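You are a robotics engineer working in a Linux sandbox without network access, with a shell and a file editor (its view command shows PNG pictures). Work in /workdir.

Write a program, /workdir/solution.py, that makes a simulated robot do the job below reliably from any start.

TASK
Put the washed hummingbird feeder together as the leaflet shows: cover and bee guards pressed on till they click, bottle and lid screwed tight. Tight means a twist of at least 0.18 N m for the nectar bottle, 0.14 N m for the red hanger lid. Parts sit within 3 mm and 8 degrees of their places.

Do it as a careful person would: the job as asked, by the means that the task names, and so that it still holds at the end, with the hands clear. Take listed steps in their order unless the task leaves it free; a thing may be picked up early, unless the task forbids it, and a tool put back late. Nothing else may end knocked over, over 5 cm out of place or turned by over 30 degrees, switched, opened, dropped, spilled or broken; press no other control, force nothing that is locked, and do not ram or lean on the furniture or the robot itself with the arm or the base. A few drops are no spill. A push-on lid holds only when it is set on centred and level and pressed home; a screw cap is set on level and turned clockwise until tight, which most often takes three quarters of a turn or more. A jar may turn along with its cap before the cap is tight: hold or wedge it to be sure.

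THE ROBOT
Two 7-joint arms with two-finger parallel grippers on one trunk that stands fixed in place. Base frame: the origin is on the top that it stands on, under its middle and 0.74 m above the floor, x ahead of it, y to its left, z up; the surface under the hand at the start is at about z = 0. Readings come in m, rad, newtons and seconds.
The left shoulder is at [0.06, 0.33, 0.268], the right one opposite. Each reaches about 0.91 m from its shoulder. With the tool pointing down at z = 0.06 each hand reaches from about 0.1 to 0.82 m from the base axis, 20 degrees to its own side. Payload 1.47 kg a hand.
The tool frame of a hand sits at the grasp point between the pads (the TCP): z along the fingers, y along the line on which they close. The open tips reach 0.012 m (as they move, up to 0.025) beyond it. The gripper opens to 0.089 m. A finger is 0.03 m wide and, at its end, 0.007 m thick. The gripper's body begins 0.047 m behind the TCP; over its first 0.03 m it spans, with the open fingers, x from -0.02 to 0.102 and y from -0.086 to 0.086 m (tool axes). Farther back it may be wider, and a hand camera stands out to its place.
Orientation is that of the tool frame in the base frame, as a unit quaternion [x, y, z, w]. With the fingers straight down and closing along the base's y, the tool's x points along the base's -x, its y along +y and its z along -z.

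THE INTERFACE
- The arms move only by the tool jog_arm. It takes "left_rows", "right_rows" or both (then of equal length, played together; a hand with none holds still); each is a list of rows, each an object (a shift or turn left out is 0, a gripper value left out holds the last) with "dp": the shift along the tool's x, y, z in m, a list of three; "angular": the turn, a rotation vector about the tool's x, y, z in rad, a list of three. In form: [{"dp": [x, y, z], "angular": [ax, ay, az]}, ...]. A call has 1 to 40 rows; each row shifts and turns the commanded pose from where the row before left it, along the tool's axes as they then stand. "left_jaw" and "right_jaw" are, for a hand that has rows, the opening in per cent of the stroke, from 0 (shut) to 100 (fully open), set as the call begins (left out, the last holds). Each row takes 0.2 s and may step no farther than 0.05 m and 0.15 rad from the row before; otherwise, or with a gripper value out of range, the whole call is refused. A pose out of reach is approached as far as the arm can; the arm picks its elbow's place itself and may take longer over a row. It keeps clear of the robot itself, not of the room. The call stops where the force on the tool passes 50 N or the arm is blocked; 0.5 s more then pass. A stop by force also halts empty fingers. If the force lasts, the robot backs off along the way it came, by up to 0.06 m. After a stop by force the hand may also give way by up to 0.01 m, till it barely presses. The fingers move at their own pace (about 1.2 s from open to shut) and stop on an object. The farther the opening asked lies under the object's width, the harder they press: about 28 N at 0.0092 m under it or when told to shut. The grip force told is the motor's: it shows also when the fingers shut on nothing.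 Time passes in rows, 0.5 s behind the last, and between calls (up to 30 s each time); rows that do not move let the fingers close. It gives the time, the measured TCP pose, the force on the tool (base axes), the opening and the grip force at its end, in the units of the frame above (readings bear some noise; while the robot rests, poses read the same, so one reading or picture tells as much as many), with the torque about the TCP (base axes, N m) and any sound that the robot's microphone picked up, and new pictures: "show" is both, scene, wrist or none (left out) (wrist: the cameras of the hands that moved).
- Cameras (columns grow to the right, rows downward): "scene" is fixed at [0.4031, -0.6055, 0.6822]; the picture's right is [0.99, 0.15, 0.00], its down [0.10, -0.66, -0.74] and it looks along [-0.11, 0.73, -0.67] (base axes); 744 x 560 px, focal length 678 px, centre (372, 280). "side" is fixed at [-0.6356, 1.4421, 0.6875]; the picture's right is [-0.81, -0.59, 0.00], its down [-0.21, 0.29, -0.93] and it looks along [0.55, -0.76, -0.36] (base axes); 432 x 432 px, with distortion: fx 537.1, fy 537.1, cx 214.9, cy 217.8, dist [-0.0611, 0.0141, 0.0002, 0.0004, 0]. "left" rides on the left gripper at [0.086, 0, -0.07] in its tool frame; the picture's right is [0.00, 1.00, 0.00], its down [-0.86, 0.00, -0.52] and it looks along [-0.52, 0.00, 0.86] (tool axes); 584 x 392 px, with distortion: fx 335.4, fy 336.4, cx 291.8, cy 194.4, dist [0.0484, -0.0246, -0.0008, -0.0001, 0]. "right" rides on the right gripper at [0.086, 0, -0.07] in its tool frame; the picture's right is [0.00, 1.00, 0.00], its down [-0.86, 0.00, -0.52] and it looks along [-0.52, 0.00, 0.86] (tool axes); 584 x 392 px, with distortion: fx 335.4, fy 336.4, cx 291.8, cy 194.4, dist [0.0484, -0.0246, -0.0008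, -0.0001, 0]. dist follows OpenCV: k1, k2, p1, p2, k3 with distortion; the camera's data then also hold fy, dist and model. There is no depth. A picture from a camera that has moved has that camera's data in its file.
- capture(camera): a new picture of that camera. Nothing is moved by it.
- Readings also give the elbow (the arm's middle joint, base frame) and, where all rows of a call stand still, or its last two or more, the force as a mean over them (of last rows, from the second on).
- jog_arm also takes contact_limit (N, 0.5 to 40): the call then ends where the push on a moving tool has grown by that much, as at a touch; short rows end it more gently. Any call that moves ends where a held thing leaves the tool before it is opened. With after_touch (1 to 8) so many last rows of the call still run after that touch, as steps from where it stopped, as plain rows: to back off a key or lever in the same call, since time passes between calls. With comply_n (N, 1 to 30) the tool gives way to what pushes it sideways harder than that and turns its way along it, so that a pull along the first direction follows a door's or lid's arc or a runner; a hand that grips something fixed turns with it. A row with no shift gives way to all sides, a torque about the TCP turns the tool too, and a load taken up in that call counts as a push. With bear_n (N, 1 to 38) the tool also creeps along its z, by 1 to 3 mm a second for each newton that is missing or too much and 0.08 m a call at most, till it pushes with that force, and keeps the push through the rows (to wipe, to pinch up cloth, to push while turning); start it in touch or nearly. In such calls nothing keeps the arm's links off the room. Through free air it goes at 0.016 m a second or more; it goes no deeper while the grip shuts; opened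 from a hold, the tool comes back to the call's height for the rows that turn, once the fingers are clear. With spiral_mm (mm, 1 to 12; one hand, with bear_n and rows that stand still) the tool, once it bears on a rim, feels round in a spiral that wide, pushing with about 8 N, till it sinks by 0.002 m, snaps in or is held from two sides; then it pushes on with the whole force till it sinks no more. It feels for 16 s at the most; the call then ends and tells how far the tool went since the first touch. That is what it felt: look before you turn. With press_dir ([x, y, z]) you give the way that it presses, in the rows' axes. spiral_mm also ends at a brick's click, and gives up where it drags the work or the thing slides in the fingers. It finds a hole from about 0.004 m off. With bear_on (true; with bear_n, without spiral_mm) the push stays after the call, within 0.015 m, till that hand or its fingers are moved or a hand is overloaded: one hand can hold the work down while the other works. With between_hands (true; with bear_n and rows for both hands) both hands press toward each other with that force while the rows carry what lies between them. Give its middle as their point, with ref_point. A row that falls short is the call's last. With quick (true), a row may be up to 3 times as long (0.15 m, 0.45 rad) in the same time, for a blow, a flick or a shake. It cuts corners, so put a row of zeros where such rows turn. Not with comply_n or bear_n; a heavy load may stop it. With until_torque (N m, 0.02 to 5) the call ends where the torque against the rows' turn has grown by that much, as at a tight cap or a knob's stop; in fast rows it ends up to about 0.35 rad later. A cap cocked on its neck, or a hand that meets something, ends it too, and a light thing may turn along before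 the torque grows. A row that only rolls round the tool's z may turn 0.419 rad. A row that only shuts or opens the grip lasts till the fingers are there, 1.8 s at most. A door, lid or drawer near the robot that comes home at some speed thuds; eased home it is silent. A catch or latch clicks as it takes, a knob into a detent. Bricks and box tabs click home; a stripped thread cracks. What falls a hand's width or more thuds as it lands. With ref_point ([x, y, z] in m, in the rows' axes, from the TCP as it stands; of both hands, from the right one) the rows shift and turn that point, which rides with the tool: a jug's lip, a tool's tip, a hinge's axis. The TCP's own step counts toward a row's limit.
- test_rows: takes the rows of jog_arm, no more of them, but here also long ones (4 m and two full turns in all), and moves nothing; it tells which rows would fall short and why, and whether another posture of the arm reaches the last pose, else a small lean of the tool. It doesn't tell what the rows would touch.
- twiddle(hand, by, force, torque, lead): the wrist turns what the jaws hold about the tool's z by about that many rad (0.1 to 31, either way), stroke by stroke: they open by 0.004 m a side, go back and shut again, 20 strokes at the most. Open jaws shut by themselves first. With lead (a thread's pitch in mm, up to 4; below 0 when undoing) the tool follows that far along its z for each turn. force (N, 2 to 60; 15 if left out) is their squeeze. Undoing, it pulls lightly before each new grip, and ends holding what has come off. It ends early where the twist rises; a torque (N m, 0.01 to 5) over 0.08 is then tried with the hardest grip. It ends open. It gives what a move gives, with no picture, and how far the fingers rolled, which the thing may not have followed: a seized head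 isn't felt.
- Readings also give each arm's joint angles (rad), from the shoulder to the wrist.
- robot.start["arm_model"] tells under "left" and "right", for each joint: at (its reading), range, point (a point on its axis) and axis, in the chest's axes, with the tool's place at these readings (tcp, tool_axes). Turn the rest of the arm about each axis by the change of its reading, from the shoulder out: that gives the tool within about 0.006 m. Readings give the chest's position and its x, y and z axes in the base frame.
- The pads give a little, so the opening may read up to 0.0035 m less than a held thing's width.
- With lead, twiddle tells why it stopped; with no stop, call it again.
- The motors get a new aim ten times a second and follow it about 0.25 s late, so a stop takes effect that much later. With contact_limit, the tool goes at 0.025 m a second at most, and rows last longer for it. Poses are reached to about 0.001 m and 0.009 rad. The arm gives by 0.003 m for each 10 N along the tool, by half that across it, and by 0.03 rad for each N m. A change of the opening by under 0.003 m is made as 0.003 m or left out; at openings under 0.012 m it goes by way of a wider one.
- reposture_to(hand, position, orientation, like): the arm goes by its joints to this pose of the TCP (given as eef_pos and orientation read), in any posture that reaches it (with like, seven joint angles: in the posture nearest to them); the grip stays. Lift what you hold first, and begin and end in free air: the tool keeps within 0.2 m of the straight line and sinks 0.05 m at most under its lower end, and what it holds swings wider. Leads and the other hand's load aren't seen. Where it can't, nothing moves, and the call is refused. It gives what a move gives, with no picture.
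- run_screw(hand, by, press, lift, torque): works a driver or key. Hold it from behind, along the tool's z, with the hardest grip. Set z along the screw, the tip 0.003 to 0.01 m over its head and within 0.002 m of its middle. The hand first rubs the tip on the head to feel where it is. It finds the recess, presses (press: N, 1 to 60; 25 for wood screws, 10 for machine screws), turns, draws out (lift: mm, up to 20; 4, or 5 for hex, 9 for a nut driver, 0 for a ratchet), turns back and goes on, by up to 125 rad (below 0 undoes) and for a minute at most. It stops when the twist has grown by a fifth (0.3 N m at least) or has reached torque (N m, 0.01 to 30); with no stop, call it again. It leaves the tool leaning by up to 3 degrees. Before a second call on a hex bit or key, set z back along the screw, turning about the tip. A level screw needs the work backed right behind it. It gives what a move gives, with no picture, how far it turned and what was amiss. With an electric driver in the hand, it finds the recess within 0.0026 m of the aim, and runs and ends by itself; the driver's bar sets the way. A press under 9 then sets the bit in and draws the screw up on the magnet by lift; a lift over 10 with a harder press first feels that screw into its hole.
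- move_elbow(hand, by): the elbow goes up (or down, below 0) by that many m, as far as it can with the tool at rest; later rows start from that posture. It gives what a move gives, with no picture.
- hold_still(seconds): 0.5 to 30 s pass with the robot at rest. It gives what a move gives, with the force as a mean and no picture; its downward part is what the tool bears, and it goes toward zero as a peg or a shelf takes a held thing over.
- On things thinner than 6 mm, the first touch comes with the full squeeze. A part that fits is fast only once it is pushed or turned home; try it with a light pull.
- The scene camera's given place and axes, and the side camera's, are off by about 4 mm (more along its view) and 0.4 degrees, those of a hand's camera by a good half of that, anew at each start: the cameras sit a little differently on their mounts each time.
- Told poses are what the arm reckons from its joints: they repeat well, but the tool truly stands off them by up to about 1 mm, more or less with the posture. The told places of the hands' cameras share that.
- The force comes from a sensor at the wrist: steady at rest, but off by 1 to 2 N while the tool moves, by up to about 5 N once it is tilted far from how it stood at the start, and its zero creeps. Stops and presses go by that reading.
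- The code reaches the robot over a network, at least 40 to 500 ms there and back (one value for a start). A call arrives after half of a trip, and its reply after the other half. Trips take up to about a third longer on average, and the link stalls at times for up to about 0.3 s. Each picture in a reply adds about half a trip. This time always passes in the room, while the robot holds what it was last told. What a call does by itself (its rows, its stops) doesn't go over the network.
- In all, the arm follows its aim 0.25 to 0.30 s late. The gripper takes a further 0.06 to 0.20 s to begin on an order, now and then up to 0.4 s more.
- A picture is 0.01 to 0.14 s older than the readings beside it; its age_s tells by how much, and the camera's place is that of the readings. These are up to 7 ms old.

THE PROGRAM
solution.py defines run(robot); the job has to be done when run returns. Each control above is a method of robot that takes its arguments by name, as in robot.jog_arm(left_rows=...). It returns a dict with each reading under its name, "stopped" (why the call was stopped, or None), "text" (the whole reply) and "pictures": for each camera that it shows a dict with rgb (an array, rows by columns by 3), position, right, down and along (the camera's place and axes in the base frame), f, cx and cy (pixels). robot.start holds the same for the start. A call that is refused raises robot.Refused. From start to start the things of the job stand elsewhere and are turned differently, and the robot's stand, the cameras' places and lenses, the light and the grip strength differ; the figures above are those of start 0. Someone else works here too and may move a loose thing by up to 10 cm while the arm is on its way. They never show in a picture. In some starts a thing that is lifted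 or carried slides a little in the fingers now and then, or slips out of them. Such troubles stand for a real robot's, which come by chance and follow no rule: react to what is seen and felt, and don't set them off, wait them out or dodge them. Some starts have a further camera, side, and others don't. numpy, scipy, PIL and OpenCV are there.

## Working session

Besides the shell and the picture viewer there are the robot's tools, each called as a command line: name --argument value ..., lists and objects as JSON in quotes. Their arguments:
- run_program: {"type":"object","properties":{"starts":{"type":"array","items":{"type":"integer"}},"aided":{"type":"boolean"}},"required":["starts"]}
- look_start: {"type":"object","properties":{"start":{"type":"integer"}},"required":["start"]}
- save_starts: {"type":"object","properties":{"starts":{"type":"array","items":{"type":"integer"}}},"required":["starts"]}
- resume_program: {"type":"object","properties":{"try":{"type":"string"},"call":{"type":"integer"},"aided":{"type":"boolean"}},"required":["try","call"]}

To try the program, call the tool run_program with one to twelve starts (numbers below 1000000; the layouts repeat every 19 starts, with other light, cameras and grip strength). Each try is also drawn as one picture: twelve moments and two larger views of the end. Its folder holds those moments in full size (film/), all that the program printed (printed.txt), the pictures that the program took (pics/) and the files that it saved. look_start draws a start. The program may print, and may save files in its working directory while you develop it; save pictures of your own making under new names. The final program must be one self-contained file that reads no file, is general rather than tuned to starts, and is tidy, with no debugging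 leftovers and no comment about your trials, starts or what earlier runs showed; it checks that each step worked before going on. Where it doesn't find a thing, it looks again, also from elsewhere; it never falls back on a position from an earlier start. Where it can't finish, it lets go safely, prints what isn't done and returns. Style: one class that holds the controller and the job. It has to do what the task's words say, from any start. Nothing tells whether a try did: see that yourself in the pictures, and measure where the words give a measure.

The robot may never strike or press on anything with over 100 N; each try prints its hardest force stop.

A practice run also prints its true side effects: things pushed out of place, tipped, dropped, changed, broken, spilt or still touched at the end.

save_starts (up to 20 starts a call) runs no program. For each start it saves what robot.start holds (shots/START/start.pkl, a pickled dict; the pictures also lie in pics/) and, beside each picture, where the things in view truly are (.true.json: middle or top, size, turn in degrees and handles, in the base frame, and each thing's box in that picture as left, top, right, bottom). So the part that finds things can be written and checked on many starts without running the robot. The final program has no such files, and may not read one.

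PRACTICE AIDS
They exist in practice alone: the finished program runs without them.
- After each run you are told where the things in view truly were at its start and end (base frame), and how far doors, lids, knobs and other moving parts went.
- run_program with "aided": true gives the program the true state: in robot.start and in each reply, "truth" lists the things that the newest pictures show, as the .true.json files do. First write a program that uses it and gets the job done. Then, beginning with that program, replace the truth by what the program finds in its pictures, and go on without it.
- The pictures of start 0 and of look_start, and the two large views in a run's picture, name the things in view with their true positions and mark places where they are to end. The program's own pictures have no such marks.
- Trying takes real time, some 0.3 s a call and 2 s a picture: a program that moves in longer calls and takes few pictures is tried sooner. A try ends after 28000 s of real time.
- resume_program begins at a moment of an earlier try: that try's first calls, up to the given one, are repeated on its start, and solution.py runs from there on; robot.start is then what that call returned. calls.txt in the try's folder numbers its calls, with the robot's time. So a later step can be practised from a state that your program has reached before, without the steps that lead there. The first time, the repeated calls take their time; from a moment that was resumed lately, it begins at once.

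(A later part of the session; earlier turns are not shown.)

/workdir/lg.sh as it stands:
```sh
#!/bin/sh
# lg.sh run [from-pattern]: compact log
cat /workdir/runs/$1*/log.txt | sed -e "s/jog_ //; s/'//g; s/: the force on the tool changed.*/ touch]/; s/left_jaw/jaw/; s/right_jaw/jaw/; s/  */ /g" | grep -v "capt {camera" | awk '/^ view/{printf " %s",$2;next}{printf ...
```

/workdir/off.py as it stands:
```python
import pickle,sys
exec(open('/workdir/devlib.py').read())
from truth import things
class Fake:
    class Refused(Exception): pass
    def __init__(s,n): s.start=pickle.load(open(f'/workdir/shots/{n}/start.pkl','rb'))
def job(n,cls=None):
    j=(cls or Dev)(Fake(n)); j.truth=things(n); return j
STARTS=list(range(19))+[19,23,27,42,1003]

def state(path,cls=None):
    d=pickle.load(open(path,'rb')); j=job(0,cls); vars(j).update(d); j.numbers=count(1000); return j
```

```bash
cd /workdir; W=330 ./lg.sh 033_start300 | grep -v "NEW\|survey trust" | head -50
```

```text
 v001 v002 v003 v004
 FORGET guard [426.4 53.1 0. ] r[0. 0. 0.]
2 t16 repo l [401.5 71.5 346. ] yaw-37 z[ 22.8 -17.3] F[-0.1, -0.3, 0.2] T[0.04, 0.0, 0.01] gap88.8/0.0 q[ 0.65 -0.56 0. 2.42 0. 0.76 0. ] 
3 t17 l [401.5 71.4 345.9] yaw-37 z[ 22.8 -17.4] F[0.1, -0.1, 0.0] T[0.02, 0.02, 0.0] gap88.8/0.1  v006
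 FORGET guard [425.5 52.6 0. ] r[0. 0. 0.] v007
5 t26 repo l [620.7 -18.1 346.2] yaw-32 z[ 24. -15.3] F[0.2, -0.1, 0.2] T[0.03, 0.05, 0.01] gap88.8/0.0 q[ 0.58 0.24 -0.02 1.6 0.02 0.78 -0.02] 
6 t28 l [619.8 -18.5 345.8] yaw-32 z[ 24.3 -15.3] F[-0.1, 0.0, 0.0] T[0.0, 0.0, 0.0] gap88.8/0.0  v008 v009
8 t36 repo l [545.1 451.8 336.5] yaw14 z[14.5 3.4] F[-0.1, -0.1, 0.1] T[0.0, -0.01, -0.01] gap88.8/0.2 q[-0.2 -0.14 -0.05 1.96 -0. 1.06 -0. ] 
9 t38 repo l [224.2 615.4 299.7] yaw60 z[0. 0.] F[-0.1, 0.2, -0.1] T[-0.03, -0.01, -0.01] gap88.8/0.2 q[-1.04 -0.51 -0. 2.31 -0. 1.34 -0.01] 
10 t42 repo r [ 773.4 -189. 345.4] yaw11 z[27.9 5.5] F[0.1, 0.0, -0.1] T[0.0, 0.01, 0.0] gap88.8/0.0 q[ 0.21 0.51 -0.02 1.22 0.01 0.9 -0.01] 
11 t43 r [ 773.1 -188.6 345.7] yaw12 z[27.9 5.7] F[0.1, 0.0, -0.2] T[0.0, 0.0, 0.0] gap88.8/0.0  v010 v011
13 t51 repo r [448.9 83.4 346.7] yaw47 z[ 9.9 10.8] F[-0.2, -0.3, 0.2] T[0.04, -0.03, 0.0] gap88.8/0.0 q[0.8 0.09 0.01 1.67 0. 1.12 0. ] 
14 t54 repo r [110.3 52.3 315.1] yaw83 z[ 0.2 -0. ] F[0.2, 0.0, 0.0] T[0.0, 0.03, 0.0] gap88.8/0.1 q[ 1.44 -0.32 0.01 2.11 -0. 1.35 0. ] 
15 t56 r [109.8 52. 314.7] yaw83 z[ 0.2 -0. ] F[0.2, 0.0, 0.1] T[0.0, 0.03, 0.0] gap88.8/0.1  v012
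 FORGET seal [ 91. -93.3 0. ] r[0. 0. 0.] v013
17 t66 repo r [361.8 -91.6 411.5] yaw38 z[0.2 0.2] F[-0.1, 0.3, 0.3] T[-0.05, -0.02, 0.0] gap88.8/0.0 q[ 0.67 -0.28 0. 1.8 0. 1.61 0. ] 
18 t68 repo r [ 418.5 -365.8 499.2] yaw-6 z[-0.3 0. ] F[0.0, 0.1, 0.2] T[-0.02, 0.01, 0.0] gap88.8/0.0 q[-0.09 -0.23 -0. 1.48 -0. 1.9 -0. ] 
19 t71 repo r [ 285.9 -352.6 470.1] yaw-6 z[14.6 -1.6] F[0.3, 0.0, 0.1] T[0.0, 0.05, 0.0] gap88.8/0.1 q[-0.09 -0.91 -0. 2.1 -0. 1.7 0. ] 
20 t75 repo r [ 391.1 -373.9 591.9] yaw7 z[56. 7.3] F[-0.7, -0.8, 0.8] T[0.0, 0.16, 0.1] gap88.8/0.1 q[ 0.28 -1.15 -0.09 2.5 1.94 -0.1 -2.09] [the right forearm leant on something, up to 20 N, stops so far: 1, stopped (right hand): the arm was blocked (forearm on something outside); the commanded pose is now the measured one]
 CLOSE right leaf/wall -21.3 other 414.5 [ 0.28 -1.15 -0.09 2.5 1.94 -0.1 -2.09]
## Setback in finding the parts: the right arm was stopped on its way v014
22 t81 repo l [449.7 386.4 315.5] yaw8 z[14.8 2.1] F[0.1, -0.1, 0.3] T[0.0, 0.05, -0.01] gap88.8/0.1 q[-0.14 -0.5 -0. 2.34 -0. 1.04 -0. ] [stops so far: 1]
23 t83 repo l [384. 23. 346.1] yaw-43 z[ 20.9 -19.7] F[0.3, 0.2, 0.1] T[-0.01, 0.07, -0.04] gap88.8/0.0 q[ 0.74 -0.5 0.02 2.37 0.02 0.74 -0.01] [stops so far: 1]
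24 t85 l [384. 23.2 346. ] yaw-43 z[ 20.9 -19.9] F[0.2, 0.0, 0.3] T[0.03, 0.05, -0.02] gap88.8/0.1 [stops so far: 1] v015
 FORGET guard [426. 52.9 0. ] r[0. 0. 0.]
leaflet [ 639.3 -385.6 0. ] r[ 0. 0. 175.2] (array([ 0., -1., 0.]), np.float64(0.5042956032178223))
25 t92 repo l [595.1 -16.3 307.2] yaw-47 z[ 16.8 -17.4] F[-0.2, -0.4, 0.5] T[0.08, 0.0, 0.02] gap88.8/0.1 q[ 0.55 0.23 -0.01 1.68 0.15 0.82 -0.36] [stops so far: 1]
26 t94 repo l [769.9 39.2 136.2] yaw-52 z[ 13. -16.9] F[0.4, 0.1, 0.3] T[0.01, 0.05, -0.02] gap88.8/0.0 q[ 0.32 0.96 0.04 0.98 0.22 0.89 -0.69] [stops so far: 1]
27 t95 l [769.7 39. 136.3] yaw-52 z[ 13.3 -16.9] F[0.2, -0.2, 0.3] T[0.04, 0.04, -0.01] gap88.8/0.2 [stops so far: 1] v016
 measure perch [820.3 63.5 0. ] r[0. 0. 0.] true-own [-0.3 -0.5 -1. ] yaw 75.0 tilt 0
28 t99 {jaw: 22.5} l [769.1 35.4 135.5] yaw-53 z[ 13.1 -17. ] F[0.2, -0.3, 0.4] T[0.06, 0.05, 0.0] gap19.6/0.0 [stops so far: 1]
29 t101 l [775.8 26.7 61.6] yaw-53 z[ 13.1 -17. ] F[0.4, -0.1, 0.3] T[0.03, 0.06, -0.02] gap19.6/0.1 [stops so far: 1] v017
30 t103 l [776.1 26.8 57.8] yaw-53 z[ 13.1 -17. ] F[0.2, -0.2, 0.2] T[0.03, 0.04, -0.01] gap19.6/0.1 [stops so far: 1]
31 t105 {contact_limit: 6} l [775.6 26.5 35.4] yaw-53 z[ 13.1 -17. ] F[0.3, -0.2, 0.3] T[0.05, 0.06, -0.01] gap19.6/0.1 [stops so far: 1]
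32 t107 {jaw: 0.0} l [775.5 26.6 35.6] yaw-52 z[ 13.1 -17. ] F[0.0, -0.4, 0.8] T[0.04, 0.07, 0.0] gap4.1/25.7 [stops so far: 1]
33 t108 l [775.5 26.6 35.6] yaw-52 z[ 13.1 -17. ] F[0.3, -0.1, 1.0] T[0.03, 0.07, -0.01] gap4.1/26.3 [stops so far: 1] v018
34 t110 l [775.9 26.9 55. ] yaw-52 z[ 13.2 -17. ] F[0.3, -0.5, 0.0] T[0.07, 0.07, 0.0] gap4.1/25.7 [stops so far: 1]
35 t112 l [768.9 35.7 135.5] yaw-52 z[ 13.2 -17. ] F[0.2, -0.4, 0.1] T[0.06, 0.05, 0.0] gap4.1/25.3 [stops so far: 1] v019
 inhand perch d [ 2.9 -1.5 0.2] [ 0.5 -0.8 2.6] q0.82 seen0.39
 hold perch [816.8 70.9 100.8] r[ 1.3 -0.7 -2.1] true-own [-0.8 0.1 -2.8] yaw 72.0 tilt 1
36 t115 repo l [ 544.7 -119.4 147.2] yaw-33 z[14.9 -6.3] F[0.4, -0.4, 0.4] T[0.06, 0.08, 0.0] gap4.1/26.0 q[ 0.77 0.54 0.01 1.63 -0.16 0.71 0.3 ] [stops so far: 1]
37 t118 repo l [ 277.6 -134.5 135.8] yaw-20 z[20.3 -9. ] F[0.1, -0.4, 0.1] T[0.05, 0.05, 0.01] gap4.1/26.0 q[ 1.18 0.12 0.02 2.27 -0.57 0.53 1.31] [stops so far: 1]
38 t119 l [ 277.9 -134.5 135.8] yaw-20 z[20.3 -9. ] F[-0.1, -0.4, -0.1] T[0.05, 0.01, 0.01] gap4.1/26.0 [stops so far: 1] v020
 inhand perch d [-0. -0. -0.] [ 0. -0. 0.] q0.79 seen0.39
 hold perch [299.9 -80.3 99.5] r[-0.2 0. 29.9] true-own [-0.9 0.3 -2.5] yaw 104.0 tilt 1
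39 t122 l [ 278.4 -134.6 56.2] yaw-20 z[20.3 -9. ] F[0.2, -0.3, 0.1] T[0.04, 0.06, 0.01] gap4.1/25.4 [stops so far: 1]
40 t125 {contact_limit: 3} l [ 278.6 -135.3 35.4] yaw-20 z[20.2 -8.8] F[0.1, -0.2, 1.0] T[0.03, 0.05, 0.0] gap4.1/25.7 [stops so far: 1, "stopped in row 13 (left hand) touch]
41 t126 {jaw: 22.5} l [ 278.1 -134.6 35.4] yaw-20 z[20.2 -8.8] F[0.0, -0.2, 0.4] T[0.03, 0.02, 0.01] gap20.0/0.1 [stops so far: 1]
42 t129 l [ 278.4 -134.5 136.2] yaw-20 z[20.2 -8.9] F[0.1, -0.3, 0.2] T[0.06, 0.03, 0.01] gap20.0/0.0 [stops so far: 1]
43 t131 repo l [329.5 -30.8 132.1] yaw-30 z[-0.1 -0.2] F[0.1, -0.3, 0.4] T[0.04, 0.01, -0.01] gap20.0/0.0 q[0.92 0.06 0.01 2.26 0. 0.81 0.4 ] [stops so far: 1]
```

```bash
cd /workdir; sed -n 17,24p runs/033_start300/calls.txt | cut -c1-600; ls runs/033_start300 | grep state; cat t18.py | head -40
```

```text
17 65.5 s reposture_to
18 68.1 s reposture_to
19 70.7 s reposture_to
20 74.7 s reposture_to
21 75.0 s capture
22 81.3 s reposture_to
23 83.3 s reposture_to
24 84.7 s jog_arm
state020.pkl
state083.pkl
state174.pkl
state175.pkl
state484.pkl
exec(open('off.py').read())
import glob,re
j=job(0)
def feats(h,q,gap=.05):
    tool,arm=j.arm_balls(h,q); hb=j.hand_balls(tool,gap); col=j.column_balls(h)
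    return dict(hand_col=j.between(hb,col),hand_up=j.between(hb,arm[:3]),hand_fore=j.between(hb[-len(HAND):],arm[3:8]),wrist_col=j.between(arm[8:],col),wrist_up=j.between(arm[8:],arm[:3]),pole=j.between(np.r_[hb,arm[3:]],POLE),uppole=j.between(arm[:3],POLE))
ok=[];bad=[]
for f in glob.glob('runs/02[1-6]*/log.txt'):
    for l in open(f):
        m=re.search(r' repo +([lr]) .* q\[([^]]*)\]',l)
        if m: ok.append(('left' if m[1]=='l' else 'right',np.array(m[2].split(),float)))
        m=re.search(r'REFUSED reposture_to (.*) \[([^]]*)\] \[([^]]*)\]',l)
        if m:
            q=np.array(m[2].split(),float);p=np.array(m[3].split(),float)
            h=min(HANDS,key=lambda h:np.linalg.norm(j.forward(h,q)[0][0]-p))
            bad.append((h,q,f[5:-8],m[1]))
print(len(ok),len(bad))
F=[feats(h,q) for h,q in ok]
for k in F[0]: print(k,mm(np.percentile([f[k] for f in F],[0,.1,1,5])))
Q=np.array([q for h,q in ok]);print(Q.min(0),Q.max(0))
seen=set()
for h,q,f,t in bad:
    key=tuple(np.round(q,1))
    if key in seen: continue
    seen.add(key);print(f,h[0],q,{k:int(1e3*v) for k,v in feats(h,q).items()},t[:20])
```

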